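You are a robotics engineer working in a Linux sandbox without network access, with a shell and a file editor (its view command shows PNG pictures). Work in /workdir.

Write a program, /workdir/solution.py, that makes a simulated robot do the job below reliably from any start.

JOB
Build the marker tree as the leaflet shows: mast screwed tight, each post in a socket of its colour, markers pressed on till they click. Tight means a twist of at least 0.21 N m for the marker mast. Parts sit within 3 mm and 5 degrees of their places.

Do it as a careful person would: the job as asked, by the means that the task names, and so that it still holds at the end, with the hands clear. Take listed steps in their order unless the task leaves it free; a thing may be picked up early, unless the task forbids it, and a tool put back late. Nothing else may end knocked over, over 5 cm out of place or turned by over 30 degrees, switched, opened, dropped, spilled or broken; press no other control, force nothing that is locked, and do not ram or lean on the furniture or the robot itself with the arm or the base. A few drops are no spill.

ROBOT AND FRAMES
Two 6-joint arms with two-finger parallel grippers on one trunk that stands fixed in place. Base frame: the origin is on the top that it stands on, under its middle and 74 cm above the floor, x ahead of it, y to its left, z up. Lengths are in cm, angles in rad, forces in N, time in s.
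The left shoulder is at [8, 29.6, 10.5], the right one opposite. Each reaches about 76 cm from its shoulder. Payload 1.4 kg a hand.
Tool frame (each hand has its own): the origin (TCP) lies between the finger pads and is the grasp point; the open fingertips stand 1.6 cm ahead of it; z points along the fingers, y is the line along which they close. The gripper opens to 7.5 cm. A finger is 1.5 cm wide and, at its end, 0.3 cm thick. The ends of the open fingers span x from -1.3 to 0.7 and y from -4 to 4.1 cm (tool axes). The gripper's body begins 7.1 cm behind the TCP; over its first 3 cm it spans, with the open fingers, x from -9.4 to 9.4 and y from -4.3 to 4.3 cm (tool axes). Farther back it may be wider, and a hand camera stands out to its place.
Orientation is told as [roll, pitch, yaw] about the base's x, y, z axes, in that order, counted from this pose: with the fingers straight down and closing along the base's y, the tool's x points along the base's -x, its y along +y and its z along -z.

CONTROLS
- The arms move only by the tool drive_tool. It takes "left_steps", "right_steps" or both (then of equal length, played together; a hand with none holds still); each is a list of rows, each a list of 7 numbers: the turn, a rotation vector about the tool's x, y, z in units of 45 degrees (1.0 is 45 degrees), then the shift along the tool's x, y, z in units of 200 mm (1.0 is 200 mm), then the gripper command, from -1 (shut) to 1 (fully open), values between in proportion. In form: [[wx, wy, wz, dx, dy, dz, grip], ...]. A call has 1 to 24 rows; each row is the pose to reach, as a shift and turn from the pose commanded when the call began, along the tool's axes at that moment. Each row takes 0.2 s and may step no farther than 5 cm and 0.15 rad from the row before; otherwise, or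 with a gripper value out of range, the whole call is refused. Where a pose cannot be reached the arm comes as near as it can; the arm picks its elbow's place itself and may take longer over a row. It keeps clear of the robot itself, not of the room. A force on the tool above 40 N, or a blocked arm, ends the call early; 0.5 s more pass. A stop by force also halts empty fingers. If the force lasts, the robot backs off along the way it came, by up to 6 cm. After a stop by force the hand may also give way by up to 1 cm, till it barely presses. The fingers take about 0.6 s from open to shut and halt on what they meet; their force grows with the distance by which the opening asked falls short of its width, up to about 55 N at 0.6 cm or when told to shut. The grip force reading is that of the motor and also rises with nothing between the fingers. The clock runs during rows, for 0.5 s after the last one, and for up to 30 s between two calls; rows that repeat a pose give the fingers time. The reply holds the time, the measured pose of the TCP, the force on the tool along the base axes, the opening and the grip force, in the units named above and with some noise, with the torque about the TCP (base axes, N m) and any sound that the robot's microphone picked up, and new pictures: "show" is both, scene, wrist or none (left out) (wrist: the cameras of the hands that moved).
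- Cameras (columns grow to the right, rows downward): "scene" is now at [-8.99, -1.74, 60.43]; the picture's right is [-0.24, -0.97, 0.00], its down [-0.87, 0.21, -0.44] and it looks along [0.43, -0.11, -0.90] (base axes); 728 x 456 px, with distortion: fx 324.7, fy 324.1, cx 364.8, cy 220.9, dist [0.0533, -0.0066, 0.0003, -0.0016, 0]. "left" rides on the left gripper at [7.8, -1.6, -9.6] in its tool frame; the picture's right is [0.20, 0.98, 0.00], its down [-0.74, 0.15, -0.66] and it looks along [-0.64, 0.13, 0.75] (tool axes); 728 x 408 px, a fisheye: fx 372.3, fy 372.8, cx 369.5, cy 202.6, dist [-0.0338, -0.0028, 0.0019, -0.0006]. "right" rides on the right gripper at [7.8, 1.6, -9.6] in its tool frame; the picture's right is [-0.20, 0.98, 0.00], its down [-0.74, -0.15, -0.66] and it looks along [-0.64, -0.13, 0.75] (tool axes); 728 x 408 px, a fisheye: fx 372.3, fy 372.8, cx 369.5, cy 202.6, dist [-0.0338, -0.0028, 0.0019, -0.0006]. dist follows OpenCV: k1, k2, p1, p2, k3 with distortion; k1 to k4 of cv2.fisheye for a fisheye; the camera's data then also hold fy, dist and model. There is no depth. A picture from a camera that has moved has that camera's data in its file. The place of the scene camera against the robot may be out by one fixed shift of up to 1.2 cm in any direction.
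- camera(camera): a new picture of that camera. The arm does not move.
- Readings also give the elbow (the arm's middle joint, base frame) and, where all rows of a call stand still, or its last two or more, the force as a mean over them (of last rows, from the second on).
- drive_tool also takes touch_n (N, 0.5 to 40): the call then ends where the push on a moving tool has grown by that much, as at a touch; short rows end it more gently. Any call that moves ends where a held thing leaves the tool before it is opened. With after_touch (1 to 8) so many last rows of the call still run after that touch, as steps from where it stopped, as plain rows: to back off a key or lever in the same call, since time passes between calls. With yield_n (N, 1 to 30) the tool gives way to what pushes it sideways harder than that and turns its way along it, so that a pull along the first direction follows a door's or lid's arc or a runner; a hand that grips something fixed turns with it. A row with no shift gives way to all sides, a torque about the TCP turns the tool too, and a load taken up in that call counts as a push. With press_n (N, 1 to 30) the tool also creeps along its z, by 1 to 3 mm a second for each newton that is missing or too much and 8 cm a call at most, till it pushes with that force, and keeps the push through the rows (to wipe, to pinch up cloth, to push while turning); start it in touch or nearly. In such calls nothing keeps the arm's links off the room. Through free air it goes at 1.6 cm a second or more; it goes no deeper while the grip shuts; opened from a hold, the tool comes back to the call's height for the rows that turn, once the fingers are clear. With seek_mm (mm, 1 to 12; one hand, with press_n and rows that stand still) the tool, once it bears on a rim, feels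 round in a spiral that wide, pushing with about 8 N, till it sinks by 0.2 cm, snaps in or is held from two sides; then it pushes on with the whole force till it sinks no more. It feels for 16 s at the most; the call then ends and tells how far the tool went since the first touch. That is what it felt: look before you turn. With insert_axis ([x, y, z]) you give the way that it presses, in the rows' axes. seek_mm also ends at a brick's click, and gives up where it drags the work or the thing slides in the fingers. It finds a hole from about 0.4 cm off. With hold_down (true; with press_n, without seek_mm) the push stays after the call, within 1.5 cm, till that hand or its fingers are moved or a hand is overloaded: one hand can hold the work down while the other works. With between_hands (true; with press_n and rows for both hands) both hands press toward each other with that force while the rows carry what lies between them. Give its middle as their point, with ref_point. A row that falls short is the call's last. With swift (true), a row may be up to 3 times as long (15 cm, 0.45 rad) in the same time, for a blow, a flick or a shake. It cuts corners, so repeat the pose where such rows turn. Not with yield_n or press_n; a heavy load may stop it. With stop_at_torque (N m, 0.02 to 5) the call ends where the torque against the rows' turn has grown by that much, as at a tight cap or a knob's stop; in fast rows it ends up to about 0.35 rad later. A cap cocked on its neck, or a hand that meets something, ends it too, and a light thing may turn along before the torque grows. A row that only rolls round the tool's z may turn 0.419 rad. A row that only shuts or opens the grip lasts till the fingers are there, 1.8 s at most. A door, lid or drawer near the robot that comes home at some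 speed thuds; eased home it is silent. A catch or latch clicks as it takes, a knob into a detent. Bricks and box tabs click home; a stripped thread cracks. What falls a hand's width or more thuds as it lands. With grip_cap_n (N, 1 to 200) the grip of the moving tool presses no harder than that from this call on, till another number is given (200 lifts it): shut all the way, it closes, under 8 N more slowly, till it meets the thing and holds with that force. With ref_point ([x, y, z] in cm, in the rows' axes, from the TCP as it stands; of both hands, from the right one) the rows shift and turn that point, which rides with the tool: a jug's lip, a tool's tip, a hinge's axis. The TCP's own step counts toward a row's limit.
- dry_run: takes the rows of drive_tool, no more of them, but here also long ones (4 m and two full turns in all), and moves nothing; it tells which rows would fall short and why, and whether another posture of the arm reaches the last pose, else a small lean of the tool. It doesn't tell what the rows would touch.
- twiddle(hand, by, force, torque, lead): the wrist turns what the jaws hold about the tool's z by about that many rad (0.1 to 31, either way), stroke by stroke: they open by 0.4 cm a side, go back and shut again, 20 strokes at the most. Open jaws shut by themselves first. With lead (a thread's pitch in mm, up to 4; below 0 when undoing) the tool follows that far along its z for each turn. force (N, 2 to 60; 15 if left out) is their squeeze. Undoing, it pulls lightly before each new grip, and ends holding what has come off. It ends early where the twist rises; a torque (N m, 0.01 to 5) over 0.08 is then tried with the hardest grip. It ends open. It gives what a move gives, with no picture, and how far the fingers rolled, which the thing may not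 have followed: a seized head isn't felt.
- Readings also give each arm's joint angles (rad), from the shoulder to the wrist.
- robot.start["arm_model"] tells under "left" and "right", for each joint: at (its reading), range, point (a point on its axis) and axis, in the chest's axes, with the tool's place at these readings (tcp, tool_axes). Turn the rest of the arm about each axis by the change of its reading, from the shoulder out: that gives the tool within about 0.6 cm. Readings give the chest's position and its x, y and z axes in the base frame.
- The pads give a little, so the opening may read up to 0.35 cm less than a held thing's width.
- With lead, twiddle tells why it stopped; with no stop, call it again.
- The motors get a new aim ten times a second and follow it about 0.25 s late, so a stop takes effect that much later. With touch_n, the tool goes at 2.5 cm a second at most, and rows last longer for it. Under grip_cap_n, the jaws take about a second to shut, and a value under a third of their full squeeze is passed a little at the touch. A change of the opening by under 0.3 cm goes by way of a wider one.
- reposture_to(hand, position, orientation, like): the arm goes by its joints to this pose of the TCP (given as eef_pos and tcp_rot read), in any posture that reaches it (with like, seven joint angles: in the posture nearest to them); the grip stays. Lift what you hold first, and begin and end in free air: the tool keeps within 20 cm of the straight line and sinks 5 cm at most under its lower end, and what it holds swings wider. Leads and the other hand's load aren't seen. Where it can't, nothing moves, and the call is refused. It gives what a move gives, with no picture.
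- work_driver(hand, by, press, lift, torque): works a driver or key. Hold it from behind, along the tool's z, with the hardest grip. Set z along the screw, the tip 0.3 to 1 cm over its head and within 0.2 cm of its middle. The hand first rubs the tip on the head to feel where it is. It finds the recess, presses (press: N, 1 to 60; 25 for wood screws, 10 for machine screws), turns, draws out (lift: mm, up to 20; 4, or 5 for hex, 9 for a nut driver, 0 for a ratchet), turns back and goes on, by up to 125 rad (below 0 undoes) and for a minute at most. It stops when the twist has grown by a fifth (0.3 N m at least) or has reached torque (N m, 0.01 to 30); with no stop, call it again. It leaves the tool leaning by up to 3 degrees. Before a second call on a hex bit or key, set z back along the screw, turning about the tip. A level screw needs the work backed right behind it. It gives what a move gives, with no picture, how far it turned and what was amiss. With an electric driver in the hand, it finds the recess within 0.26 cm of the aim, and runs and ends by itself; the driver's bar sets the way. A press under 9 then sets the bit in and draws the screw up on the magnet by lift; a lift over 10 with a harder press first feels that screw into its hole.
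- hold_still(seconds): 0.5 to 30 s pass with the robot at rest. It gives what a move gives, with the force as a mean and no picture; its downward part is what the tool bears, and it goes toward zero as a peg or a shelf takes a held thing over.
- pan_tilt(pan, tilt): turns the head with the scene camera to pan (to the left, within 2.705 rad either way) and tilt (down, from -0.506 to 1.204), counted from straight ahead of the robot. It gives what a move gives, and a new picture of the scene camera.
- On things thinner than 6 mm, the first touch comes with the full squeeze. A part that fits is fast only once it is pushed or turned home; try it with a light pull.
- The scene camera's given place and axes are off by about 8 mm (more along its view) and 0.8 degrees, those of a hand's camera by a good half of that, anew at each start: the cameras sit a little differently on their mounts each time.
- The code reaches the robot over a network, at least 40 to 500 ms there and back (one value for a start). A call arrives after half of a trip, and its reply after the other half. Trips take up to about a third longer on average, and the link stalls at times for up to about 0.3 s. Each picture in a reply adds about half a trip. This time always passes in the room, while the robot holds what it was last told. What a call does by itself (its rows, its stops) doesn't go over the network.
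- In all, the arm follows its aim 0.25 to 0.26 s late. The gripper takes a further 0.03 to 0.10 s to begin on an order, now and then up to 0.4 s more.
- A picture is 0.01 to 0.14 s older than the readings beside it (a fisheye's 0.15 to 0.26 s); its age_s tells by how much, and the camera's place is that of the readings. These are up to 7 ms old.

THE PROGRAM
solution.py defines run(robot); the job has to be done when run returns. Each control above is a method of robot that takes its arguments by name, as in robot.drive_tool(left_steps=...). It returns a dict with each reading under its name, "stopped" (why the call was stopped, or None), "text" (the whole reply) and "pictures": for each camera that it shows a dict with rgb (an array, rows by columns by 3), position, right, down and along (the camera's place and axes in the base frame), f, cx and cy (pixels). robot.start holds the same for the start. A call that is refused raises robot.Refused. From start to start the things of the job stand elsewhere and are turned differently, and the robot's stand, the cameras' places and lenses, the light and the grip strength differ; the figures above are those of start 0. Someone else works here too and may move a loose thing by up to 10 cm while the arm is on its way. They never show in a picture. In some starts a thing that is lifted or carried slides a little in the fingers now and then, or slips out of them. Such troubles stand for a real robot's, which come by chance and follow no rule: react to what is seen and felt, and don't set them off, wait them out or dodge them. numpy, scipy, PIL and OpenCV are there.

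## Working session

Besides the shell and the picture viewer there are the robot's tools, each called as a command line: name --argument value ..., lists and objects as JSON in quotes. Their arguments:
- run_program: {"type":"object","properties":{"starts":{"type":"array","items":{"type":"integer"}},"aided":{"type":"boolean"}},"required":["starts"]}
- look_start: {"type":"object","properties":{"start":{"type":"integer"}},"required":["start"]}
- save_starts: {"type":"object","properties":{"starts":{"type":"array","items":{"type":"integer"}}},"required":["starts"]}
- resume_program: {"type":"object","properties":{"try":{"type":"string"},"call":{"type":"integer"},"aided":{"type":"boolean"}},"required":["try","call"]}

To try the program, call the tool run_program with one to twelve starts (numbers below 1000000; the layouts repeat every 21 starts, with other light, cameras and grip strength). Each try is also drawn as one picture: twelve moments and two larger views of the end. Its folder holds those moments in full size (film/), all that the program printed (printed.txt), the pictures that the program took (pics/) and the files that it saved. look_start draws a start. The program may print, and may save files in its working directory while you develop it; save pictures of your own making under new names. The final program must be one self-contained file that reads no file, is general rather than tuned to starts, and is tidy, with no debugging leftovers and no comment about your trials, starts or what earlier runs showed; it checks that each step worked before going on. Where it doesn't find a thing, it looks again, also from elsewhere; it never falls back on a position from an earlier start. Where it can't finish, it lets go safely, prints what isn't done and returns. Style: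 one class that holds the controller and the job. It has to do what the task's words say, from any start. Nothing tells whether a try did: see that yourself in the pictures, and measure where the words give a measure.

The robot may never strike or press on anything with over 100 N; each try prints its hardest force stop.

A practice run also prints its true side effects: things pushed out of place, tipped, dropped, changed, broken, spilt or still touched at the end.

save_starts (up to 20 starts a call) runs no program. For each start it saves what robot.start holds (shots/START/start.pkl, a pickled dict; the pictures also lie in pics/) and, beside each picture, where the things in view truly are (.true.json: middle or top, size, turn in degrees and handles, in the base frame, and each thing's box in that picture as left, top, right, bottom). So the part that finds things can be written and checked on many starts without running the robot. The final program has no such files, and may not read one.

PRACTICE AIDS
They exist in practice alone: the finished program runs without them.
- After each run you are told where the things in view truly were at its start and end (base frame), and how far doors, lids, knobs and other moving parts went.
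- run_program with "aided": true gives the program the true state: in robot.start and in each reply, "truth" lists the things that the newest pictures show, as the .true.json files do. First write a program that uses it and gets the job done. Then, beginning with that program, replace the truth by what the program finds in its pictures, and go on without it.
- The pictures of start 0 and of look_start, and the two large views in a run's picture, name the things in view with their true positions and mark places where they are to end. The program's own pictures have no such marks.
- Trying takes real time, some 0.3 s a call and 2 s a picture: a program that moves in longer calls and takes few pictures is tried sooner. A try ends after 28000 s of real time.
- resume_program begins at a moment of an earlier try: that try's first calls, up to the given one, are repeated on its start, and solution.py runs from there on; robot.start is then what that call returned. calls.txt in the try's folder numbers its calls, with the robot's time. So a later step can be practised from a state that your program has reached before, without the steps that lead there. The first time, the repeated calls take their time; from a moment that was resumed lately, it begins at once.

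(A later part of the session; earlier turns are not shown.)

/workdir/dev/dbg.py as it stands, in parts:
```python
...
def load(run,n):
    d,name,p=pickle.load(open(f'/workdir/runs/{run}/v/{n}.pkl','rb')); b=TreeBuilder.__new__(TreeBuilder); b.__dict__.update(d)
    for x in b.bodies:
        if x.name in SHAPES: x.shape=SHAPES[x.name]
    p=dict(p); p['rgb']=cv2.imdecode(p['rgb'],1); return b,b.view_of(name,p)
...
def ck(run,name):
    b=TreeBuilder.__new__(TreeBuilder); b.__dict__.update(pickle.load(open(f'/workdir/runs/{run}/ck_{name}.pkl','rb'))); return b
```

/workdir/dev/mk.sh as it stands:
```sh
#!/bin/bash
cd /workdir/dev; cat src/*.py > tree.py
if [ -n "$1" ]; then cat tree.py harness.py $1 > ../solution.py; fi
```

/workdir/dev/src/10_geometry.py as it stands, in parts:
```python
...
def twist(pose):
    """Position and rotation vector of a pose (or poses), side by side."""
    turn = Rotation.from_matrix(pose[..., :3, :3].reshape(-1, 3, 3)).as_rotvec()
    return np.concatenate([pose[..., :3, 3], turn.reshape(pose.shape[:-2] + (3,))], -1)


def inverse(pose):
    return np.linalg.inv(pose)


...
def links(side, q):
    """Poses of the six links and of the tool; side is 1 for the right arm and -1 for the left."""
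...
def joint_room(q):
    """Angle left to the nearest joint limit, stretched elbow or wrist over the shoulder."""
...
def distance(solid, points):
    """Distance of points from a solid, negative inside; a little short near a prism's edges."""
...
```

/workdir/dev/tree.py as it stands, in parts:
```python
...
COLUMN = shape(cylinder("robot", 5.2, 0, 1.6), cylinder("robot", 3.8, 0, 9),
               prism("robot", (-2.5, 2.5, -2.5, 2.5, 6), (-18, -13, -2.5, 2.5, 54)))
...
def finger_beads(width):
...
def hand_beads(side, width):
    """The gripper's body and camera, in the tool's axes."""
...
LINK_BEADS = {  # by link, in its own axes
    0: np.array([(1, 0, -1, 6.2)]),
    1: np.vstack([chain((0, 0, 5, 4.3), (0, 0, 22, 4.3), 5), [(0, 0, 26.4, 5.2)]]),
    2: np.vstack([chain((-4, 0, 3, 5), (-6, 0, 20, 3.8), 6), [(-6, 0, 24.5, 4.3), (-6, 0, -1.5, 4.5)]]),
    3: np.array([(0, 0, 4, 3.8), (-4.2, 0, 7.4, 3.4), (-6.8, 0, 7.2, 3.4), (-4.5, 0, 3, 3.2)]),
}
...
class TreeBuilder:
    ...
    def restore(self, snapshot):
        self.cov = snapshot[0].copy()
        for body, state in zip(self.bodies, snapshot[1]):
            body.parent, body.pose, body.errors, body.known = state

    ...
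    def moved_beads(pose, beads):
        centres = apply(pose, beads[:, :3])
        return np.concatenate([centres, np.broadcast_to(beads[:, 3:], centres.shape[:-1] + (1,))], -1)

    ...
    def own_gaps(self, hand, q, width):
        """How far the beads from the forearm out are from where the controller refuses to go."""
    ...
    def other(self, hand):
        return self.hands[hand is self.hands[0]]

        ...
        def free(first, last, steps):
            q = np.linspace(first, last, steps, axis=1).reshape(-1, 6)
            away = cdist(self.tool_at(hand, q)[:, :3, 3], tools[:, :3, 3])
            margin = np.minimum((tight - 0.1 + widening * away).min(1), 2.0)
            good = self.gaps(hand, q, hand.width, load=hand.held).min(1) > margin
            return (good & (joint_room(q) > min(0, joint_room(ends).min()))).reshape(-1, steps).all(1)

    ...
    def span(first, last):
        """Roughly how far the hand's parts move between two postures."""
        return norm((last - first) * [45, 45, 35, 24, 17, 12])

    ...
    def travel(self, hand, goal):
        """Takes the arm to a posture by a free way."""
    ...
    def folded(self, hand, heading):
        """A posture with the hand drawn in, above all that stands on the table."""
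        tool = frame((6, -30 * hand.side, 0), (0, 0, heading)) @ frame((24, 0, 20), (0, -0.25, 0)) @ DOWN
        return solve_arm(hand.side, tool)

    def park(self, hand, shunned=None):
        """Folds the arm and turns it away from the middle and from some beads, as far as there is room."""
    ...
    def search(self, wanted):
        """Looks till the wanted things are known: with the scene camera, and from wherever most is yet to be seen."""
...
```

```bash
cd /workdir/dev; awk '/CHECKPOINT coll/{f=1} f' ../runs/023_start2/trace.txt | cut -c1-170 | head -150
```

```text
[124 346s] CHECKPOINT coll call 124
[124 346s] mount mast
[124 346s]   plan mast relay  2.3 left z [ 0.13 -0.68 -0.72] x [-0.14  0.71 -0.69] cpu 0.1
[124 346s]   plan mast direct  inf  cpu 0.0
[124 346s]   plan mast relay thorough 1.8 left z [ 0.14 -0.19 -0.97] x [ 0.57 -0.78  0.24] cpu 1.2
[124 346s]   plan mast direct thorough inf  cpu 0.0
[124 346s]   pick mast .
[124 346s]     grasp left mast . [-0.09  0.11  6.44]
[125 350s]       travel righ [-1.2  -0.14  1.64  1.39  1.57 -0.  ]
[126 355s]       travel left [ 2.33  0.28  1.6   1.16  1.78 -1.72]
[126 355s]         RAISE no free way for the left arm
[126 355s] recover
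[126 355s] mount mast
[126 355s]   plan mast relay  2.3 left z [ 0.13 -0.68 -0.72] x [-0.14  0.71 -0.69] cpu 0.1
[126 355s]   plan mast direct  inf  cpu 0.0
[126 355s]   plan mast relay thorough 2.0 left z [ 0.36 -0.5  -0.79] x [-0.46  0.64 -0.62] cpu 1.3
[126 355s]   plan mast direct thorough inf  cpu 0.0
[126 355s]   pick mast .
[126 355s]     grasp left mast . [ 0.18 -0.22  6.23]
[126 355s]       travel left [2.35 0.25 1.64 1.06 2.2  1.41]
[130 377s]       pic 44 left fing:79 base:68 spid:97 mast:91 lm18:86 sm25:81
[131 380s]       slide  miss [-0.11 -0.04  0.29] F [-0.4 -0.3  0.5] w 3.24 
[132 384s]       slide {'shake': 0.008} miss [-0.04 -0.01 -0.05] F [-0.6 -1.   0. ] w 3.24 
[133 384s]       pic 45 left fing:84 base:38 spid:95 mast:78 coll:16 rp19:35 lm18:94
[134 389s]       slide {'shake': 0.008} miss [0.04 0.01 0.1 ] F [0.5 0.6 0. ] w 3.24 
[136 392s]     slide  miss [ 0.17  0.07 -0.57] F [ 0.7 -0.4 -1.4] w 0.69 
[137 392s]     pic 46 left mast:74 fing:92 base:48 rack:44 spid:83 coll:23 rp19:51 bp20:46 yp21:69 rp22:62 bp23:71 yp24:78 lm18:94 sm26:99
[137 392s]       held [ 3.7  -0.02  5.13] [-0.58 -0.   -0.81] 
[137 392s]   put_down left
[137 392s]     plan mast direct  inf  cpu 0.0
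[137 392s]     plan mast direct  2.2 right z [ 0.  0. -1.] x [ 0.71 -0.71  0.  ] cpu 0.0
[137 392s]     travel left [ 1.02 -0.08  2.13  0.42  1.46 -0.06]
[137 392s]       RAISE no free way for the left arm
[137 392s] recover
[138 401s]   slide  miss [-0.02  0.12 -0.54] F [ 0.1  0.2 -1.9] w 0.7 
[138 401s] mount mast
[138 401s]   put_down left
[138 401s]     plan mast direct  inf  cpu 0.0
[138 401s]     plan mast direct  2.2 right z [ 0.  0. -1.] x [ 0.71 -0.71  0.  ] cpu 0.0
[138 401s]     travel left [1.19 0.09 1.91 0.77 2.08 1.06]
[138 401s]       RAISE no free way for the left arm
[138 401s] recover
[139 409s]   slide  miss [-0.02  0.02 -0.41] F [ 0.3  0.8 -1.4] w 0.7 
[139 409s] mount mast
[139 409s]   put_down left
[139 409s]     plan mast direct  inf  cpu 0.0
[139 409s]     plan mast direct  2.2 right z [ 0.  0. -1.] x [ 0.71 -0.71  0.  ] cpu 0.0
[139 409s]     travel left [ 0.87  0.18  1.81  0.93  0.93 -1.23]
[139 409s]       RAISE no free way for the left arm
[139 409s] recover
[140 416s]   slide  miss [-0.    0.05 -0.03] F [ 1.7  1.4 -0.9] w 0.7 
[140 416s] mount mast
[140 416s]   put_down left
[140 416s]     plan mast direct  inf  cpu 0.0
[140 416s]     plan mast direct  2.2 right z [ 0.  0. -1.] x [ 0.71 -0.71  0.  ] cpu 0.0
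[140 416s]     travel left [1.21 0.31 1.64 1.2  2.15 1.7 ]
[140 416s]       RAISE no free way for the left arm
[140 416s] recover
[141 423s]   slide  miss [-0.03  0.02  0.01] F [ 1.3  1.3 -1.7] w 0.7 
[141 423s] mount mast
[141 423s]   put_down left
[141 423s]     plan mast direct  inf  cpu 0.0
[141 423s]     plan mast direct  2.2 right z [ 0.  0. -1.] x [ 0.71 -0.71  0.  ] cpu 0.0
[141 423s]     plan mast direct  inf  cpu 0.0
[141 423s]     plan mast direct  2.6 right z [ 0.  0. -1.] x [ 0.97 -0.26  0.  ] cpu 0.0
[141 423s]     plan mast direct  1.7 right z [ 0.  0. -1.] x [-0.5  -0.87  0.  ] cpu 0.0
[141 423s]     travel left [ 1.09  0.41  1.49  1.22  0.91 -1.59]
[141 423s]       RAISE no free way for the left arm
[141 423s] recover
[142 430s]   slide  miss [ 0.08 -0.02 -0.03] F [ 0.6  0.4 -0.3] w 0.7 
[142 430s] mount mast
[142 430s]   put_down left
[142 430s]     plan mast direct  inf  cpu 0.0
[142 430s]     plan mast direct  2.2 right z [ 0.  0. -1.] x [ 0.71 -0.71  0.  ] cpu 0.0
[142 430s]     plan mast direct  2.6 right z [ 0.  0. -1.] x [ 0.97 -0.26  0.  ] cpu 0.0
[142 430s]     plan mast direct  inf  cpu 0.0
[142 430s]     plan mast direct  1.7 right z [ 0.  0. -1.] x [-0.5  -0.87  0.  ] cpu 0.0
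[142 430s]     travel left [ 1.14  0.12  1.9   0.6   1.1  -0.63]
[142 430s]       RAISE no free way for the left arm
[142 430s] recover
[142 430s] mount mast
[142 430s]   put_down left
[142 430s]     plan mast direct  inf  cpu 0.0
[142 430s]     plan mast direct  2.2 right z [ 0.  0. -1.] x [ 0.71 -0.71  0.  ] cpu 0.0
[142 430s]     plan mast direct  2.6 right z [ 0.  0. -1.] x [ 0.97 -0.26  0.  ] cpu 0.0
[142 430s]     plan mast direct  inf  cpu 0.0
[142 430s]     plan mast direct  1.7 right z [ 0.  0. -1.] x [-0.5  -0.87  0.  ] cpu 0.0
[142 430s]     travel left [1.32 0.06 1.98 0.47 1.79 0.42]
[142 430s]       RAISE no free way for the left arm
[142 430s] recover
[142 430s] mount mast
[142 430s]   put_down left
[142 430s]     plan mast direct  inf  cpu 0.0
[142 430s]     plan mast direct  2.2 right z [ 0.  0. -1.] x [ 0.71 -0.71  0.  ] cpu 0.0
[142 430s]     plan mast direct  2.6 right z [ 0.  0. -1.] x [ 0.97 -0.26  0.  ] cpu 0.0
[142 430s]     plan mast direct  inf  cpu 0.0
[142 430s]     plan mast direct  1.7 right z [ 0.  0. -1.] x [-0.5  -0.87  0.  ] cpu 0.0
[142 430s]     plan mast direct  3.2 right z [ 0.  0. -1.] x [ 0.97 -0.26  0.  ] cpu 0.0
[142 430s]     plan mast direct  1.7 right z [ 0.  0. -1.] x [-0.5  -0.87  0.  ] cpu 0.0
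[142 430s]     travel left [1.53 0.44 1.44 1.11 2.15 1.45]
[144 453s]       TEXT drive_tool None ["left hand out of reach, approached as far as the arm can: row 10 (row 10: the arm would meet the robot's body; short by 1.8 cm and
[144 453s]       RAISE the left arm stopped short: out of reach
[144 453s] recover
[144 453s] mount mast
[144 453s]   put_down left
[144 453s]     plan mast direct  3.0 right z [ 0.  0. -1.] x [0.5  0.87 0.  ] cpu 0.0
[144 453s]     travel left [2.35 0.11 1.9  0.56 1.92 0.64]
[148 468s]     slide {'shake': 0.008} miss [ 0.13  0.14 -0.3 ] F [-0.5 -1.2  0.5] w 0.7 
[149 470s]     slide {'push': 3.5} miss [0.28 0.28 0.02] F [-1.3 -0.6  5.7] w 0.7 
[149 470s]     let_go left
[151 473s]       slide  miss [-0.01  0.02 -0.34] F [ 0.9 -0.3 -1.3] w 3.17 
[152 473s]     pic 47 left fing:77 mast:77 sm25:99
[152 473s]   plan mast relay  0.7 left z [ 0.1  -0.36 -0.93] x [-0.24  0.9  -0.38] cpu 0.1
[152 473s]   plan mast direct  2.9 right z [ 0. -0. -1.] x [0.5  0.87 0.  ] cpu 0.0
[152 473s]   pick mast .
[152 473s]     grasp righ mast . [ 0.05 -0.19  6.4 ]
[153 475s]       travel left [ 0.4  -0.14  1.64  1.39  1.57  0.  ]
[156 495s]       travel righ [ 2.3   0.32  1.49  1.38  1.56 -1.86]
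[156 495s]         RAISE no free way for the right arm
[156 495s] recover
[156 495s] mount mast
[156 495s]   plan mast relay  0.7 left z [ 0.1  -0.36 -0.93] x [-0.24  0.9  -0.38] cpu 0.1
[156 495s]   plan mast direct  5.8 right z [ 0. -0. -1.] x [0.5  0.87 0.  ] cpu 0.0
[156 495s]   pick mast .
[156 495s]     grasp righ mast . [ 0.05 -0.19  6.4 ]
[156 495s]       travel righ [ 2.3   0.32  1.49  1.38  1.56 -1.86]
[156 495s]         RAISE no free way for the right arm
[156 495s] recover
[156 495s] mount mast
[156 495s]   plan mast relay  0.7 left z [ 0.1  -0.36 -0.93] x [-0.24  0.9  -0.38] cpu 0.1
[156 495s]   plan mast direct  8.7 right z [ 0. -0. -1.] x [0.5  0.87 0.  ] cpu 0.0
[156 495s]   plan mast relay thorough 0.7 left z [ 0.1  -0.38 -0.92] x [-0.24  0.89 -0.4 ] cpu 1.2
[156 495s]   plan mast direct thorough 8.7 right z [ 0. -0. -1.] x [0.5  0.87 0.  ] cpu 0.1
[156 495s]   pick mast .
[156 495s]     grasp left mast . [ 0.23 -0.13  6.3 ]
[156 495s]       travel left [2.36 0.24 1.58 1.04 1.89 1.05]
[158 514s]         TEXT drive_tool None ["left hand out of reach, approached as far as the arm can: row 5 (row 5: the arm would meet the robot's body; short by 0.6 cm and
[158 514s]         RAISE the left arm stopped short: out of reach
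[158 514s] recover
[158 514s] mount mast
[158 514s]   plan mast relay  1.0 right z [ 0.13  0.48 -0.87] x [-0.22 -0.84 -0.5 ] cpu 0.1
[158 514s]   plan mast direct  8.7 right z [ 0. -0. -1.] x [0.5  0.87 0.  ] cpu 0.0
[158 514s]   plan mast relay thorough 0.9 right z [ 0.12  0.44 -0.89] x [-0.23 -0.86 -0.45] cpu 1.2
[158 514s]   plan mast direct thorough 8.7 right z [ 0. -0. -1.] x [0.5  0.87 0.  ] cpu 0.1
[158 514s]   pick mast .
[158 514s]     grasp righ mast . [-0.13  0.23  6.29]
[158 514s]       travel left [ 0.4  -0.14  1.64  1.39  1.57  0.  ]
[161 525s]       travel righ [2.33 0.18 1.71 1.06 1.97 1.  ]
[161 525s]         RAISE no free way for the right arm
[161 525s] recover
```

View /workdir/runs/023_start2/film.png

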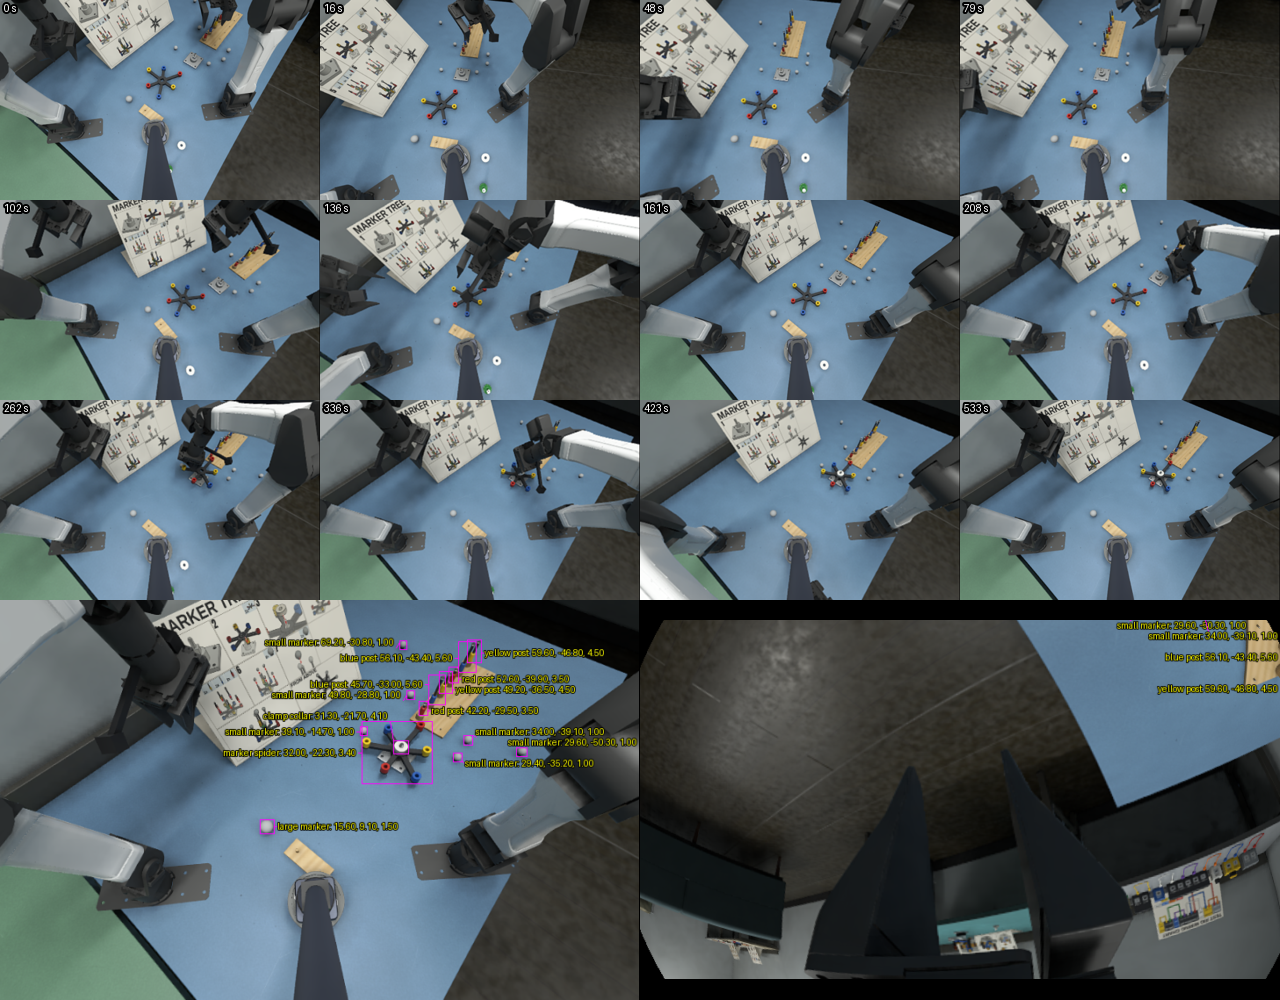

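```bash
cd /workdir/dev; grep -n "out of reach, app" ../runs/023_start2/trace.txt | cut -c1-700; ls ../runs/023_start2; sed -n '143,145p;157,159p' ../runs/023_start2/calls.txt | cut -c1-400;  awk '/CHECKPOINT survey/{f=1} /CHECKPOINT coll/{f=0} f' ../runs/023_start2/trace.txt | cut -c1-170 | grep -v " pic " | sed -n '20,140p'
```

```text
282:[144 453s]       TEXT drive_tool None ["left hand out of reach, approached as far as the arm can: row 10 (row 10: the arm would meet the robot's body; short by 1.8 cm and 0.035 rad)"]
318:[158 514s]         TEXT drive_tool None ["left hand out of reach, approached as far as the arm can: row 5 (row 5: the arm would meet the robot's body; short by 0.6 cm and 0.017 rad)"]
calls.txt
ck_coll.pkl
ck_spid.pkl
ck_survey.pkl
film
film.png
pics
printed.txt
solution.py
trace.txt
v
143 449.8 s drive_tool
144 452.7 s drive_tool
145 453.8 s reposture_to
157 512.1 s drive_tool
158 514.0 s drive_tool
159 516.5 s reposture_to
[66 204s]       slide {'shake': 0.008} miss [-0.02  0.06 -0.05] F [ 0.9  0.9 -1. ] w 3.42 
[68 208s]     slide  miss [-0.1   0.06 -0.32] F [-0.6  1.1 -0.9] w 1.71 
[69 208s]       held [-0.   -0.01  1.87] [-0.21  0.   -0.98] 
[69 208s]   put_down righ
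[69 208s]     plan sm25 direct  1.1 right z [ 0.18 -0.1  -0.98] x [-0.85  0.49 -0.21] cpu 0.1
[69 208s]     travel righ [-0.68  0.22  1.92  0.87  1.55 -0.13]
[71 218s]     slide {'shake': 0.008} miss [-0.05  0.06 -0.12] F [ 1.4 -0.7 -0.2] w 1.71 
[72 220s]     slide {'push': 3.5} miss [-0.14  0.12 -0.03] F [ 1.4 -1.   3.6] w 1.71 
[72 220s]     let_go righ
[74 223s]       slide  miss [-0.02  0.1  -0.38] F [-0.3  0.4 -0.8] w 3.43 
[75 223s] clear_away sm28
[75 223s]   plan sm28 relay  0.8 right z [ 0.18  0.1  -0.98] x [-0.86 -0.47 -0.21] cpu 0.1
[75 223s]   plan sm28 relay  1.1 right z [ 0.18  0.1  -0.98] x [-0.86 -0.47 -0.21] cpu 0.2
[75 223s] clear_away sm26
[75 223s]   plan sm26 relay  0.8 right z [ 0.2  -0.05 -0.98] x [-0.95  0.23 -0.21] cpu 0.1
[75 223s]   plan sm26 relay  0.8 right z [ 0.2  -0.05 -0.98] x [-0.95  0.23 -0.21] cpu 0.1
[75 223s] clear_away sm27
[75 223s]   plan sm27 relay  0.8 right z [ 0.2  -0.07 -0.98] x [-0.92  0.33 -0.21] cpu 0.1
[75 223s]   plan sm27 relay  0.8 right z [ 0.2  -0.07 -0.98] x [-0.92  0.33 -0.21] cpu 0.1
[75 223s] clear_away sm29
[75 223s] clear_away sm30
[75 223s] clear_away lm18
[75 223s] mount spid
[75 223s]   plan spid relay  1.0 left z [ 0.06 -0.2  -0.98] x [-0.29  0.94 -0.21] cpu 0.1
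[75 223s]   plan spid direct  1.2 right z [ 0.15  0.14 -0.98] x [-0.72 -0.66 -0.21] cpu 0.1
[75 223s]   pick spid .
[75 223s]     grasp righ spid . [-1.51  2.82  1.76]
[76 226s]       travel righ [0.9  0.19 1.85 0.96 1.6  0.19]
[79 235s]       slide  miss [-0.04  0.14  0.17] F [0.5 0.7 0.5] w 2.72 
[80 239s]       slide {'shake': 0.008} miss [-0.06  0.03 -0.09] F [-0.1 -0.6  0.2] w 2.72 
[82 244s]       slide {'shake': 0.008} miss [-0.11 -0.02 -0.13] F [-0.6  1.6  0.4] w 2.72 
[83 247s]       slide {'shake': 0.008} miss [-0.04  0.02  0.06] F [ 0.1  0.  -0.4] w 2.72 
[85 251s]     slide  miss [-0.04 -0.03 -0.43] F [ 0.9  0.1 -2.1] w 1.09 
[86 251s]       held [ 3.52 -0.01  1.11] [-0.21  0.   -0.98] 
[86 251s]   carry righ
[86 251s]     travel righ [ 0.4   0.1   1.85  1.13  1.4  -0.85]
[87 258s]     -> True cpu 1.1
[87 258s]   insert righ
[88 258s]       held [ 3.52 -0.01  1.1 ] [-0.21  0.01 -0.98] off [-0.03  0.05  4.69] tilt 0.4 sd [0.02 0.02 0.03]
[88 258s]     line_up righ 3.10
[89 262s]       slide {'shake': 0.008} miss [-0.11  0.02 -0.22] F [ 1.1  0.1 -1.1] w 1.09 off [-0.1  -0.07  2.9 ] tilt 0.4 sd [0.03 0.04 0.03]
[90 266s]       slide {'shake': 0.008} miss [0.01 0.03 0.  ] F [ 0.1 -0.1 -1.4] w 1.09 off [-0.02  0.02  3.1 ] tilt 0.1 sd [0.04 0.04 0.03]
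[91 266s]         held [ 3.52 -0.01  1.1 ] [-0.21  0.01 -0.98] off [-0.02  0.02  3.12] tilt 0.1 sd [0.02 0.03 0.03]
[92 272s]     slide {'shake': 0.006} miss [-0.05 -0.01 -0.04] F [-0.3 -0.5 -0.9] w 1.09 off [-0.03 -0.04  2.41] tilt 0.1 sd [0.03 0.03 0.03]
[93 275s]     slide {'push': 3.0} miss [-0.02 -0.04  0.04] F [ 0.  -0.1  2.9] w 1.09 off [ 0.   -0.05  0.04] tilt 0.2 sd [0.04 0.04 0.03]
[94 277s]     slide {'push': 6} miss [-0.03 -0.04  0.04] F [ 0.2 -0.3  5.6] w 1.09 off [ 0.   -0.06  0.05] tilt 0.3 sd [0.04 0.04 0.03]
[95 277s]       held [ 3.52 -0.01  1.11] [-0.21  0.01 -0.98] off [-0.03 -0.04  0.04] tilt 0.3 sd [0.02 0.03 0.02]
[96 279s]   slide  miss [0.01 0.   0.03] F [ 0.  -1.3 -3.4] w 1.09 off [-0.02 -0.03  0.07] tilt 0.2 sd [0.02 0.03 0.02]
[96 279s]   let_go righ
[98 283s]     slide  miss [ 0.01  0.07 -0.12] F [-2.2 -0.3 -2.5] w 2.69 
[98 283s]   confirm spid
[99 283s] CHECKPOINT spid call 99
[99 283s] mount coll
[99 283s]   plan coll relay  1.7 right z [ 0.07  0.5  -0.87] x [-0.11 -0.86 -0.5 ] cpu 0.1
[99 283s]   plan coll direct  2.6 right z [ 0.07  0.5  -0.87] x [-0.11 -0.86 -0.5 ] cpu 0.2
[99 283s]   pick coll .
[99 283s]     grasp righ coll . [-0.34  0.34  1.78]
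[100 285s]       travel righ [ 2.23 -0.48  2.48  0.82  1.94  0.75]
[103 296s]       slide  miss [-0.07  0.02  0.21] F [-0.5 -1.1  0.7] w 4.49 
[104 300s]       slide {'shake': 0.008} miss [-0.01 -0.01  0.06] F [-0.9  0.6 -0.8] w 4.49 
[106 304s]       slide {'shake': 0.008} miss [ 0.   -0.04 -0.03] F [-0.7  0.5  0. ] w 4.49 
[108 308s]     slide  miss [ 0.01 -0.07 -0.24] F [ 1.   0.9 -0.7] w 2.83 
[109 308s]       held [ 0.34 -0.04  2.04] [-0.53 -0.   -0.85] 
[109 308s]   carry righ
[109 308s]     travel righ [ 0.28 -0.33  2.3   0.68  1.54 -0.04]
[111 317s]     -> True cpu 2.2
[111 317s]   insert righ
[112 317s]       held [ 0.28 -0.05  2.06] [-0.51  0.   -0.86] off [ 0.21 -0.09  3.29] tilt 1.0 sd [0.05 0.07 0.04]
[112 317s]     line_up righ 1.95
[113 322s]       slide {'shake': 0.008} miss [-0.08 -0.11 -0.1 ] F [ 0.3  0.7 -0.6] w 2.83 off [0.14 0.02 1.85] tilt 0.3 sd [0.06 0.07 0.05]
[114 326s]       slide {'shake': 0.008} miss [-0.01 -0.09 -0.02] F [-1.4 -0.4  0.2] w 2.83 off [0.07 0.06 1.93] tilt 0.1 sd [0.06 0.07 0.05]
[115 330s]       slide {'shake': 0.008} miss [-0.    0.04  0.04] F [-0.4  0.1 -0.2] w 2.83 off [-0.03 -0.03  1.99] tilt 0.2 sd [0.06 0.08 0.05]
[116 330s]         held [ 0.27 -0.05  2.04] [-0.5  -0.   -0.86] off [-0.05 -0.06  2.  ] tilt 0.7 sd [0.05 0.06 0.04]
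[117 336s]     slide {'shake': 0.006} miss [0.15 0.11 0.15] F [ 0.8 -0.1  0. ] w 2.83 off [-0.2   0.03  1.45] tilt 0.3 sd [0.05 0.06 0.04]
[118 338s]     slide {'push': 2.0} miss [0.13 0.1  0.04] F [ 1.3 -0.8  0.6] w 2.83 off [-0.18  0.03  0.05] tilt 0.4 sd [0.06 0.07 0.05]
[119 340s]     slide {'push': 4} miss [ 0.11  0.08 -0.1 ] F [2.4 0.9 3.2] w 2.83 off [-0.14  0.03 -0.1 ] tilt 0.3 sd [0.06 0.07 0.05]
[120 340s]       held [ 0.41 -0.02  1.86] [-0.48 -0.01 -0.88] off [0.02 0.   0.03] tilt 2.1 sd [0.06 0.08 0.05]
[121 342s]   slide  miss [0.07 0.06 0.03] F [ 0.4 -0.4  0.2] w 2.83 off [-0.07  0.01  0.06] tilt 2.2 sd [0.06 0.08 0.05]
[121 342s]   let_go righ
[123 346s]     slide  miss [-0.04  0.07 -0.09] F [ 0.3 -0.6 -1.2] w 4.52 
[123 346s]   confirm coll
```

```bash
cd /workdir/dev; grep -l dry_run *.py; grep -n -B12 -A8 dry_run x2.py | cut -c1-260; cat t6b.py | cut -c1-240; ls ../runs/*/*.pkl | grep -v ck_ | head
```

```text
x2.py
18-        N=6000
19-        pos=R.uniform([-22,-45,0],[30,35,14],(N,3)); T=frame(pos)@spin(R.uniform(-np.pi,np.pi,N))@frame(turn=np.c_[np.zeros(N),-R.uniform(-.5,.8,N),np.zeros(N)])@DOWN
20-        Q=solve_arm(1,T); Q=Q[joint_room(Q)>.03]; g,z=selfgap(d,h,Q,w); Q,g=Q[z>-.3],g[z>-.3]
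21-        free=Q[g.min(1)>4.5]; bad=Q[(g.min(1)<-.5)&(g.min(1)>-3)]; print(len(free),len(bad),np.bincount(g[(g.min(1)<-.5)&(g.min(1)>-3)].argmin(1)))
22-        for qb in bad[:420]:
23-            for qf in free[np.argsort(d.span(free,qb))[:12]]:
24-                way=np.linspace(h.command,qf,21)
25-                if selfgap(d,h,way,w)[0].min()>4 and joint_room(way).min()>.02: break
26-            else: continue
27-            fine=np.linspace(qf,qb,60); gg=selfgap(d,h,fine,w)[0].min(1); k=np.argmax(gg<4.2)
28-            rows=np.vstack([way[4::4],np.linspace(fine[k],qb,19)])
29-            st=twist(inverse(links(1,h.command)[-1])@links(1,rows)[-1]); st=np.hstack([st[:,3:]/(np.pi/4),st[:,:3]/20,np.full((24,1),w/3.75-1)])
30:            try: o=robot.dry_run(right_steps=st.tolist())
31-            except robot.Refused as e: o=dict(text='REFUSED '+str(e))
32-            out.append((w,rows,d.hands[0].q,o['text']))
33-            if len(out)<4: print(o)
34-    _pk.dump(out,open('dry.pkl','wb'))
from dbg import *
import re
d=TreeBuilder.__new__(TreeBuilder); d.__dict__.update(pickle.load(open('../runs/008_start0/ck_spider.pkl','rb'))); h=d.hands[1]; o=d.hands[0]
D=pickle.load(open('../runs/009_start0/dry.pkl','rb'))
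TRUE=int(sys.argv[1])
FOOT=shape(box('robot',-3.6,3.6,-10.2,10.2,0,4.5))
def table(q,w):
    P=links(h.side,d.true_joints(h,q) if TRUE else q); G=[(P[l],b) for l,b in LINK_BEADS.items()]+[(P[-1],hand_beads(h.side,w)[:20]),(P[-1],hand_beads(h.side,w)[20:24]),(P[-1],hand_beads(h.side,w)[24:]),(P[-1],finger_beads(w))]
    B=[d.moved_beads(p,b) for p,b in G]; PO=links(o.side,o.q); TH=[d.moved_beads(PO[l],b) for l,b in LINK_BEADS.items()]
    out={}
    for n,b in zip(['sh','upper','lower','wrist','rail','motor','cam','fing'],B):
        if n=='sh': continue
        for i,s in enumerate(COLUMN.solids): out[n,'col%d'%i]=(distance(s,b[:,:3])-b[:,3]).min()
        for i,s in enumerate(FOOT.solids):
            out[n,'ofoot%d'%i]=(distance(s,b[:,:3]-o.home[:3,3])-b[:,3]).min()
            if n not in('upper',): out[n,'foot%d'%i]=(distance(s,b[:,:3]-h.home[:3,3])-b[:,3]).min()
        TH[2]=np.vstack([TH[2],d.moved_beads(PO[-1],hand_beads(-1,7.5)),d.moved_beads(PO[-1],finger_beads(7.5))])
        for i,t in enumerate(TH): out[n,'o%d'%i]=(cdist(b[:,:3],t[:,:3])-b[:,3:]-t[:,3]).min()
        if n not in('upper','lower','wrist'):
            for i,t in enumerate(B[:3]):
                if i<2 or n!='motor': out[n,'own%d'%i]=(cdist(b[:,:3],t[:,:3])-b[:,3:]-t[:,3]).min()
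    return out
import collections; R=collections.defaultdict(list); OK=collections.defaultdict(list)
for w,rows,oq,t in D:
    m=re.search(r'\(row (\d+): ([^;]*);',t); k=int(m[1])-1 if m else 24
    for r in rows[max(k-3,0):k][::-1][:1]:
        for key,v in table(r,w).items(): OK[key].append(v)
    if m and 'meet' in m[2]:
        T=table(rows[k],w); s=sorted(T,key=T.get); R[s[0]].append(T[s[0]])
        if T[s[0]]>1: print(k,m[2][-10:],[(x,round(T[x],1)) for x in s[:3]],rows[k].round(2))
for k in sorted(R): print(k,len(R[k]),'fail max',np.sort(R[k])[-3:].round(1),'ok min',np.min(OK[k]).round(1))
../runs/004_start1/log.pkl
../runs/005_start1/log.pkl
../runs/005_start22/log.pkl
../runs/006_start1/log.pkl
../runs/007_start1/log.pkl
../runs/009_start0/dry.pkl
```

```bash
cd /workdir/dev; cat > x12.py <<'E'
def run(robot):
    d=restore(robot,'/workdir/runs/023_start2/ck_coll.pkl'); R=np.random.default_rng(0); out=[]
    try:
        for h in d.hands:
            d.park(d.other(h)); d.travel(h,d.folded(h,h.side*0.7)); w=h.width
            Q=R.uniform([1.0,-1.2,0.5,-1.4,0.5,-2],[3.0,1.2,3,1.5,2.6,2],(8000,6)); Q=Q[joint_room(Q)>.05]
            Q=Q[links(h.side,Q)[-1][:,2,3]>3]; Q=Q[links(h.side,Q)[-1][:,2,2]<0.1]
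            G=lambda Q: d.own_gaps(h,Q,w).min(1)
            g=G(Q); free=Q[g>6]; bad=Q[(g<0)&(g>-3)]; print(len(free),len(bad)); n=0
            for qb in bad:
                for qf in free[np.argsort(d.span(free,qb))[:12]]:
                    way=np.linspace(h.command,qf,21)
                    if G(way).min()>4 and joint_room(way).min()>.02: break
                else: continue
                fine=np.linspace(qf,qb,60); k=np.argmax(G(fine)<5.5)
                rows=np.vstack([way[4::4],np.linspace(fine[k],qb,19)])
                st=twist(inverse(links(h.side,h.command)[-1])@links(h.side,rows)[-1]); st=np.hstack([st[:,3:]/(np.pi/4),st[:,:3]/20,np.full((24,1),w/3.75-1)])
                try: o=robot.dry_run(**{h.name+'_steps':st.tolist()})
                except robot.Refused as e: o=dict(text='REFUSED '+str(e))
                out.append((h.side,w,rows,d.other(h).q,o['text'])); n+=1
                if n>=220: break
    except Exception: _tb.print_exc()
    _pk.dump(out,open('dry.pkl','wb'))
E
./mk.sh x12.py
```

```text
(no output)
```

resume_program --try "023_start2" --call 124 --aided true

```text
start 2: the program ran to its end; ended at 513 s after 445 calls; force stops 0; side effects: none; picture: runs/024_start2/film.png
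truly, at the start (base frame, cm): marker spider middle [22.9, -6.6, 1.0], turned -77.0 degrees; clamp collar middle [-5.3, -8.9, 0.5], turned -109.0 degrees; red post middle [42.2, -29.5, 3.5], turned -45.0 degrees; yellow post middle [49.2, -36.5, 4.5], turned -45.0 degrees; red post middle [52.6, -39.9, 3.5], turned -45.0 degrees; blue post middle [45.7, -33.0, 5.6], turned -45.0 degrees; marker mast middle [-12.3, -2.9, 5.4], turned -129.0 degrees; small marker middle [28.1, -28.0, 1.0], turned -70.0 degrees; small marker middle [29.4, -35.2, 1.0], turned 130.0 degrees; small marker middle [39.1, -14.7, 1.0], turned 138.0 degrees; small marker middle [49.8, -28.8, 1.0], turned -87.0 degrees; small marker middle [69.2, -30.8, 1.0], turned 34.0 degrees; small marker middle [34.0, -39.1, 1.0], turned -139.0 degrees; large marker middle [15.6, 9.1, 1.5], turned -167.0 degrees; leaflet middle [52.1, 5.5, 13.3], turned -52.0 degrees
truly, at the end (base frame, cm): marker spider middle [32.0, -22.3, 3.4], turned -45.0 degrees; clamp collar middle [31.3, -21.7, 4.1], turned -171.0 degrees; red post middle [42.2, -29.5, 3.5], turned -45.0 degrees; blue post middle [56.1, -43.4, 5.6], turned -45.0 degrees; yellow post middle [49.2, -36.5, 4.5], turned -45.0 degrees; red post middle [52.6, -39.9, 3.5], turned -45.0 degrees; blue post middle [45.7, -33.0, 5.6], turned -45.0 degrees; yellow post middle [59.6, -46.8, 4.5], turned -45.0 degrees; marker mast middle [-12.3, -2.9, 5.4], turned -129.0 degrees; small marker middle [29.6, -50.3, 1.0], turned -116.0 degrees; small marker middle [29.4, -35.2, 1.0], turned 130.0 degrees; small marker middle [39.1, -14.7, 1.0], turned 138.0 degrees; small marker middle [49.8, -28.8, 1.0], turned -87.0 degrees; small marker middle [69.2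, -30.8, 1.0], turned 34.0 degrees; small marker middle [34.0, -39.1, 1.0], turned -139.0 degrees; large marker middle [15.6, 9.1, 1.5], turned -167.0 degrees
820 433
868 407
```

```bash
cd /workdir/dev; cat > t10.py <<'E'
from dbg import *
import re,collections
d=ck('023_start2','coll'); D=pickle.load(open('../runs/024_start2/dry.pkl','rb')); print(len(D))
def table(h,q,w):
    P=links(h.side,q); G=[(P[l],b) for l,b in LINK_BEADS.items()]+[(P[-1],hand_beads(h.side,w)[:20]),(P[-1],hand_beads(h.side,w)[20:24]),(P[-1],hand_beads(h.side,w)[24:]),(P[-1],finger_beads(w))]
    B=[d.moved_beads(p,b) for p,b in G]; out={}
    for n,b in zip(['sh','upper','lower','wrist','rail','motor','cam','fing'],B):
        if n=='sh': continue
        g=distance(COLUMN.solids[2],b[:,:3])-b[:,3]; out[n]=(g.min(),g.argmin(),b[g.argmin(),:3])
    return out
R=collections.defaultdict(list); why=collections.Counter()
for side,w,rows,oq,t in D:
    h=d.hands[side>0]
    m=re.search(r'\(row (\d+): ([^;]*);',t); k=int(m[1])-1 if m else 24; why[m[2] if m else t[:30]]+=1
    if m and 'meet' in m[2]:
        T=table(h,rows[k],w); s=sorted(T,key=lambda x:T[x][0]); own=d.own_gaps(h,rows[k][None],w).min(); R[s[0]].append(T[s[0]][0])
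        if own>0.3: print(side,k,m[2][-10:],f'own {own:.1f}',[(x,round(T[x][0],1),int(T[x][1])) for x in s[:2]],T[s[0]][2].round(0),rows[k].round(2))
print(why)
for k in R: print(k,len(R[k]),np.sort(R[k]).round(1)[::max(1,len(R[k])//12)])
E
python t10.py | sed 's/np.float64//g' | tail -50
```

```text
1 2  other arm own 11.5 [('upper', (11.1), 5), ('cam', (11.9), 4)] [ 10. -18.  35.] [1.23 0.43 1.05 0.77 1.03 0.36]
1 3  other arm own 12.0 [('upper', (9.0), 4), ('lower', (11.2), 0)] [  9. -16.  29.] [1.38 0.6  0.85 0.78 2.39 1.  ]
1 2  other arm own 16.2 [('upper', (12.0), 4), ('lower', (15.4), 7)] [ 12. -17.  29.] [ 1.12  0.61  1.03  0.43  1.24 -1.13]
1 4  other arm own 8.1 [('lower', (8.2), 6), ('motor', (8.5), 2)] [ 7.  6. 32.] [ 1.54  0.34  1.61 -0.13  0.74 -1.23]
1 3  other arm own 12.0 [('upper', (9.0), 4), ('lower', (11.2), 0)] [  9. -16.  29.] [1.38 0.6  0.85 0.78 2.39 1.  ]
1 4  other arm own 8.8 [('upper', (8.2), 5), ('lower', (9.4), 0)] [  7. -16.  34.] [ 1.47  0.48  1.57 -0.35  1.74 -0.93]
1 4  other arm own 9.6 [('upper', (7.3), 5), ('lower', (8.8), 0)] [  7. -13.  32.] [1.5  0.6  1.06 0.46 1.93 1.01]
1 3  other arm own 10.1 [('cam', (10.5), 4), ('lower', (12.1), 0)] [ 5. 14. 39.] [1.29 0.32 1.02 0.48 1.41 1.02]
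1 4  other arm own 11.9 [('upper', (9.5), 5), ('lower', (11.1), 0)] [  9. -17.  34.] [ 1.36  0.45  1.72 -0.71  0.87 -1.95]
1 4  other arm own 9.0 [('lower', (8.7), 6), ('wrist', (9.2), 0)] [ 5.  0. 39.] [ 1.59  0.12  1.59 -0.2   2.09  1.11]
1 7  other arm own 4.3 [('motor', (4.7), 3), ('wrist', (5.3), 0)] [-2.  5. 48.] [ 1.81  0.19  1.09  0.43  1.86 -1.63]
1 4  other arm own 12.0 [('upper', (9.6), 5), ('lower', (11.5), 0)] [  9. -17.  34.] [ 1.35  0.46  1.51 -0.43  1.05  1.07]
1 2  other arm own 11.8 [('upper', (11.1), 4), ('lower', (13.4), 7)] [ 10. -18.  30.] [1.23 0.51 1.07 0.51 2.03 0.25]
1 4  other arm own 9.3 [('upper', (6.8), 4), ('lower', (8.5), 0)] [  7. -13.  27.] [ 1.49  0.72  1.13 -0.32  0.82 -1.59]
1 2  other arm own 11.8 [('upper', (11.1), 4), ('lower', (13.4), 7)] [ 10. -18.  30.] [1.23 0.51 1.07 0.51 2.03 0.25]
1 4  other arm own 12.0 [('upper', (9.6), 5), ('lower', (11.5), 0)] [  9. -17.  34.] [ 1.35  0.46  1.51 -0.43  1.05  1.07]
1 3  other arm own 8.7 [('cam', (9.1), 4), ('lower', (11.0), 1)] [ 5.  8. 37.] [1.48 0.31 0.77 0.79 1.48 0.19]
1 5  other arm own 5.3 [('upper', (4.6), 5), ('lower', (5.1), 5)] [  5. -10.  29.] [ 1.61  0.77  1.11  0.41  2.33 -1.34]
1 4  other arm own 8.8 [('upper', (8.2), 5), ('lower', (9.4), 0)] [  7. -16.  34.] [ 1.47  0.48  1.57 -0.35  1.74 -0.93]
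1 4  other arm own 12.0 [('upper', (9.6), 5), ('lower', (11.5), 0)] [  9. -17.  34.] [ 1.35  0.46  1.51 -0.43  1.05  1.07]
1 4  other arm own 7.0 [('rail', (7.4), 19), ('lower', (11.0), 2)] [ 3. 10. 35.] [ 1.42  0.03  1.75 -0.29  0.76 -1.68]
1 2  other arm own 11.5 [('upper', (11.1), 5), ('cam', (11.9), 4)] [ 10. -18.  35.] [1.23 0.43 1.05 0.77 1.03 0.36]
1 4  other arm own 9.0 [('lower', (8.7), 6), ('wrist', (9.2), 0)] [ 5.  0. 39.] [ 1.59  0.12  1.59 -0.2   2.09  1.11]
1 18 bot's body own 0.6 [('wrist', (1.8), 2), ('motor', (3.0), 3)] [ 8. -1.  7.] [ 1.51  0.41  2.2   1.42  2.13 -1.62]
1 2  other arm own 11.5 [('upper', (11.1), 5), ('cam', (11.9), 4)] [ 10. -18.  35.] [1.23 0.43 1.05 0.77 1.03 0.36]
1 4  other arm own 12.0 [('upper', (9.6), 5), ('lower', (11.5), 0)] [  9. -17.  34.] [ 1.35  0.46  1.51 -0.43  1.05  1.07]
1 14 bot's body own 1.1 [('rail', (1.5), 17), ('motor', (3.7), 0)] [-10.   6.  56.] [ 1.97  0.15  0.78  0.64  1.84 -1.64]
1 3  other arm own 14.7 [('upper', (11.6), 3), ('lower', (16.8), 0)] [ 12. -18.  24.] [ 1.09  0.68  1.31 -0.04  1.27 -0.2 ]
1 19 bot's body own 0.6 [('fing', (3.0), 43), ('rail', (5.3), 0)] [ 5. -5. 10.] [ 2.22 -0.61  2.66  0.76  2.31 -1.81]
1 3  other arm own 8.7 [('cam', (9.1), 4), ('lower', (11.0), 1)] [ 5.  8. 37.] [1.48 0.31 0.77 0.79 1.48 0.19]
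1 2  other arm own 11.8 [('upper', (11.1), 4), ('lower', (13.4), 7)] [ 10. -18.  30.] [1.23 0.51 1.07 0.51 2.03 0.25]
1 4  other arm own 12.0 [('upper', (9.6), 5), ('lower', (11.5), 0)] [  9. -17.  34.] [ 1.35  0.46  1.51 -0.43  1.05  1.07]
1 5  other arm own 5.2 [('upper', (6.0), 5), ('lower', (6.1), 6)] [  6. -13.  33.] [ 1.59  0.58  1.27  0.25  2.45 -0.22]
1 3  other arm own 12.4 [('upper', (12.4), 4), ('lower', (16.4), 0)] [ 13. -18.  29.] [ 1.07  0.57  1.83 -0.61  2.02  0.17]
1 4  other arm own 9.3 [('upper', (6.8), 4), ('lower', (8.5), 0)] [  7. -13.  27.] [ 1.49  0.72  1.13 -0.32  0.82 -1.59]
1 4  other arm own 8.8 [('upper', (8.2), 5), ('lower', (9.4), 0)] [  7. -16.  34.] [ 1.47  0.48  1.57 -0.35  1.74 -0.93]
1 4  other arm own 9.0 [('lower', (8.7), 6), ('wrist', (9.2), 0)] [ 5.  0. 39.] [ 1.59  0.12  1.59 -0.2   2.09  1.11]
1 2  other arm own 12.0 [('upper', (10.8), 4), ('lower', (14.1), 7)] [ 11. -17.  29.] [1.21 0.55 1.12 0.62 2.   1.12]
1 4  other arm own 7.0 [('rail', (7.4), 19), ('lower', (11.0), 2)] [ 3. 10. 35.] [ 1.42  0.03  1.75 -0.29  0.76 -1.68]
1 3  other arm own 12.0 [('upper', (9.0), 4), ('lower', (11.2), 0)] [  9. -16.  29.] [1.38 0.6  0.85 0.78 2.39 1.  ]
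1 4  other arm own 9.3 [('upper', (6.8), 4), ('lower', (8.5), 0)] [  7. -13.  27.] [ 1.49  0.72  1.13 -0.32  0.82 -1.59]
1 4  other arm own 8.8 [('upper', (8.2), 5), ('lower', (9.4), 0)] [  7. -16.  34.] [ 1.47  0.48  1.57 -0.35  1.74 -0.93]
Counter({"the arm would meet the robot's body": 226, 'the arm would meet the other arm': 127, 'every row is in reach': 87})
upper 101 [ 3.4  6.8  8.1  8.4  8.5  8.5  9.   9.1  9.3  9.6 10.2 11.1 11.6]
cam 38 [-2.5 -2.  -1.9 -1.8 -1.7 -1.5 -1.3 -1.1  0.5  4.1  7.3  7.3  9.1]
rail 56 [-2.2 -1.6 -1.3 -1.2 -0.9 -0.7 -0.6 -0.3 -0.   0.4  0.8  1.8  5.1  6.9]
motor 23 [-2.8 -2.1 -1.5 -1.4 -1.1 -1.1 -0.8 -0.7 -0.5 -0.5 -0.4 -0.3 -0.1 -0.1 -0.1  0.   0.1  0.2  0.4  0.5  2.3  4.7  5. ]
fing 75 [-1.5 -1.1 -1.  -0.9 -0.8 -0.7 -0.6 -0.4 -0.1  0.2  0.8  1.3  5.4]
wrist 28 [-1.5 -1.1 -0.7 -0.4 -0.2  0.7  0.9  1.8  3.3  4.8  5.9  7.5  8.8  9.7]
lower 32 [-2.8 -2.5 -2.2 -2.1 -1.8 -1.7 -1.2 -0.7  5.2  5.2  8.2  8.7  8.7  8.7  8.8 10.5]
```

```bash
cd /workdir/dev; sed -i "s/if m and 'meet' in m\[2\]/if m and 'body' in m[2]/; s/if own>0.3/if own>0.0/" t10.py; python t10.py | sed 's/np.float64//g' | tail -40
```

```text
440
-1 17 bot's body own 0.3 [('fing', (0.8), 22), ('rail', (2.0), 0)] [ 2.  3. 11.] [ 1.68 -0.87  2.91 -0.19  1.77  1.39]
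-1 11 bot's body own 0.2 [('fing', (0.8), 45), ('rail', (4.2), 0)] [4. 3. 5.] [1.25 0.46 1.78 1.32 1.22 0.26]
-1 17 bot's body own 0.4 [('cam', (0.8), 4), ('fing', (1.9), 50)] [ 2.  2. 17.] [1.28 0.43 1.75 1.22 1.37 0.74]
-1 22 bot's body own 0.2 [('wrist', (0.7), 2), ('lower', (2.9), 6)] [ 5.  3. 12.] [ 1.61  0.09  2.36  1.23  2.31 -1.22]
-1 5 bot's body own 5.4 [('fing', (5.9), 1), ('rail', (8.5), 4)] [-7.  1. 55.] [ 1.83 -0.18  0.78  0.95  1.47  1.27]
-1 8 bot's body own 4.0 [('fing', (4.5), 56), ('rail', (5.8), 10)] [-1.  4. 34.] [ 1.48 -0.81  2.23  0.2   0.74 -1.8 ]
-1 11 bot's body own 1.4 [('rail', (1.8), 15), ('fing', (4.5), 71)] [-9. -3. 53.] [ 1.98  0.05  0.84  0.91  2.14 -0.71]
1 15 bot's body own 0.7 [('fing', (1.9), 39), ('cam', (5.5), 4)] [ 5. -1.  5.] [1.14 0.21 2.04 1.01 1.08 1.66]
1 12 bot's body own 1.9 [('motor', (2.3), 3), ('rail', (3.1), 14)] [-7. -2. 54.] [ 2.    0.1   0.98  0.47  2.16 -1.25]
1 17 bot's body own 0.3 [('fing', (0.8), 1), ('rail', (3.4), 4)] [ 2. -1. 10.] [ 1.39 -0.4   2.35  0.67  1.36  0.93]
1 15 bot's body own 0.4 [('rail', (0.8), 19), ('fing', (0.9), 33)] [ 2. -1. 17.] [ 1.48 -0.06  2.06  1.08  1.3  -0.38]
1 17 bot's body own 0.1 [('cam', (0.5), 4), ('motor', (5.0), 3)] [ 6. -3.  5.] [ 1.53 -0.32  2.91 -0.89  2.32  0.46]
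1 19 bot's body own 0.2 [('rail', (5.3), 14), ('motor', (6.5), 1)] [ 8. -9. 11.] [ 1.38 -0.25  2.37  1.14  1.58  0.62]
1 13 bot's body own 0.2 [('fing', (0.7), 34), ('rail', (0.8), 4)] [ 5. -4.  5.] [1.35 0.48 1.95 1.32 1.3  0.37]
1 18 bot's body own 0.6 [('wrist', (1.8), 2), ('motor', (3.0), 3)] [ 8. -1.  7.] [ 1.51  0.41  2.2   1.42  2.13 -1.62]
1 21 bot's body own 0.1 [('rail', (0.5), 19), ('motor', (3.9), 0)] [ 3. -3. 12.] [ 1.51 -0.33  2.9  -0.81  1.52 -1.52]
1 20 bot's body own 0.1 [('lower', (-0.7), 6), ('wrist', (0.1), 0)] [-1.  3. 27.] [ 1.77  0.31  1.85 -0.07  1.75 -0.79]
1 14 bot's body own 1.1 [('rail', (1.5), 17), ('motor', (3.7), 0)] [-10.   6.  56.] [ 1.97  0.15  0.78  0.64  1.84 -1.64]
1 19 bot's body own 0.6 [('fing', (3.0), 43), ('rail', (5.3), 0)] [ 5. -5. 10.] [ 2.22 -0.61  2.66  0.76  2.31 -1.81]
Counter({"the arm would meet the robot's body": 226, 'the arm would meet the other arm': 127, 'every row is in reach': 87})
cam 28 [-2.5 -2.  -1.9 -1.9 -1.8 -1.7 -1.7 -1.6 -1.4 -1.3 -1.1 -0.9  0.5  0.8]
rail 54 [-2.2 -1.6 -1.3 -1.2 -0.9 -0.7 -0.6 -0.3 -0.   0.4  0.8  1.8  5.1  6.9]
motor 21 [-2.8 -2.1 -1.5 -1.4 -1.1 -1.1 -0.8 -0.7 -0.5 -0.5 -0.4 -0.3 -0.1 -0.1 -0.1  0.   0.1  0.2  0.4  0.5  2.3]
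fing 75 [-1.5 -1.1 -1.  -0.9 -0.8 -0.7 -0.6 -0.4 -0.1  0.2  0.8  1.3  5.4]
wrist 28 [-1.5 -1.1 -0.7 -0.4 -0.2  0.7  0.9  1.8  3.3  4.8  5.9  7.5  8.8  9.7]
lower 19 [-2.8 -2.7 -2.5 -2.4 -2.2 -2.1 -2.1 -2.  -1.8 -1.7 -1.7 -1.6 -1.2 -1.  -0.7 -0.7  5.4  8.4  8.7]
upper 1 [8.8]
```

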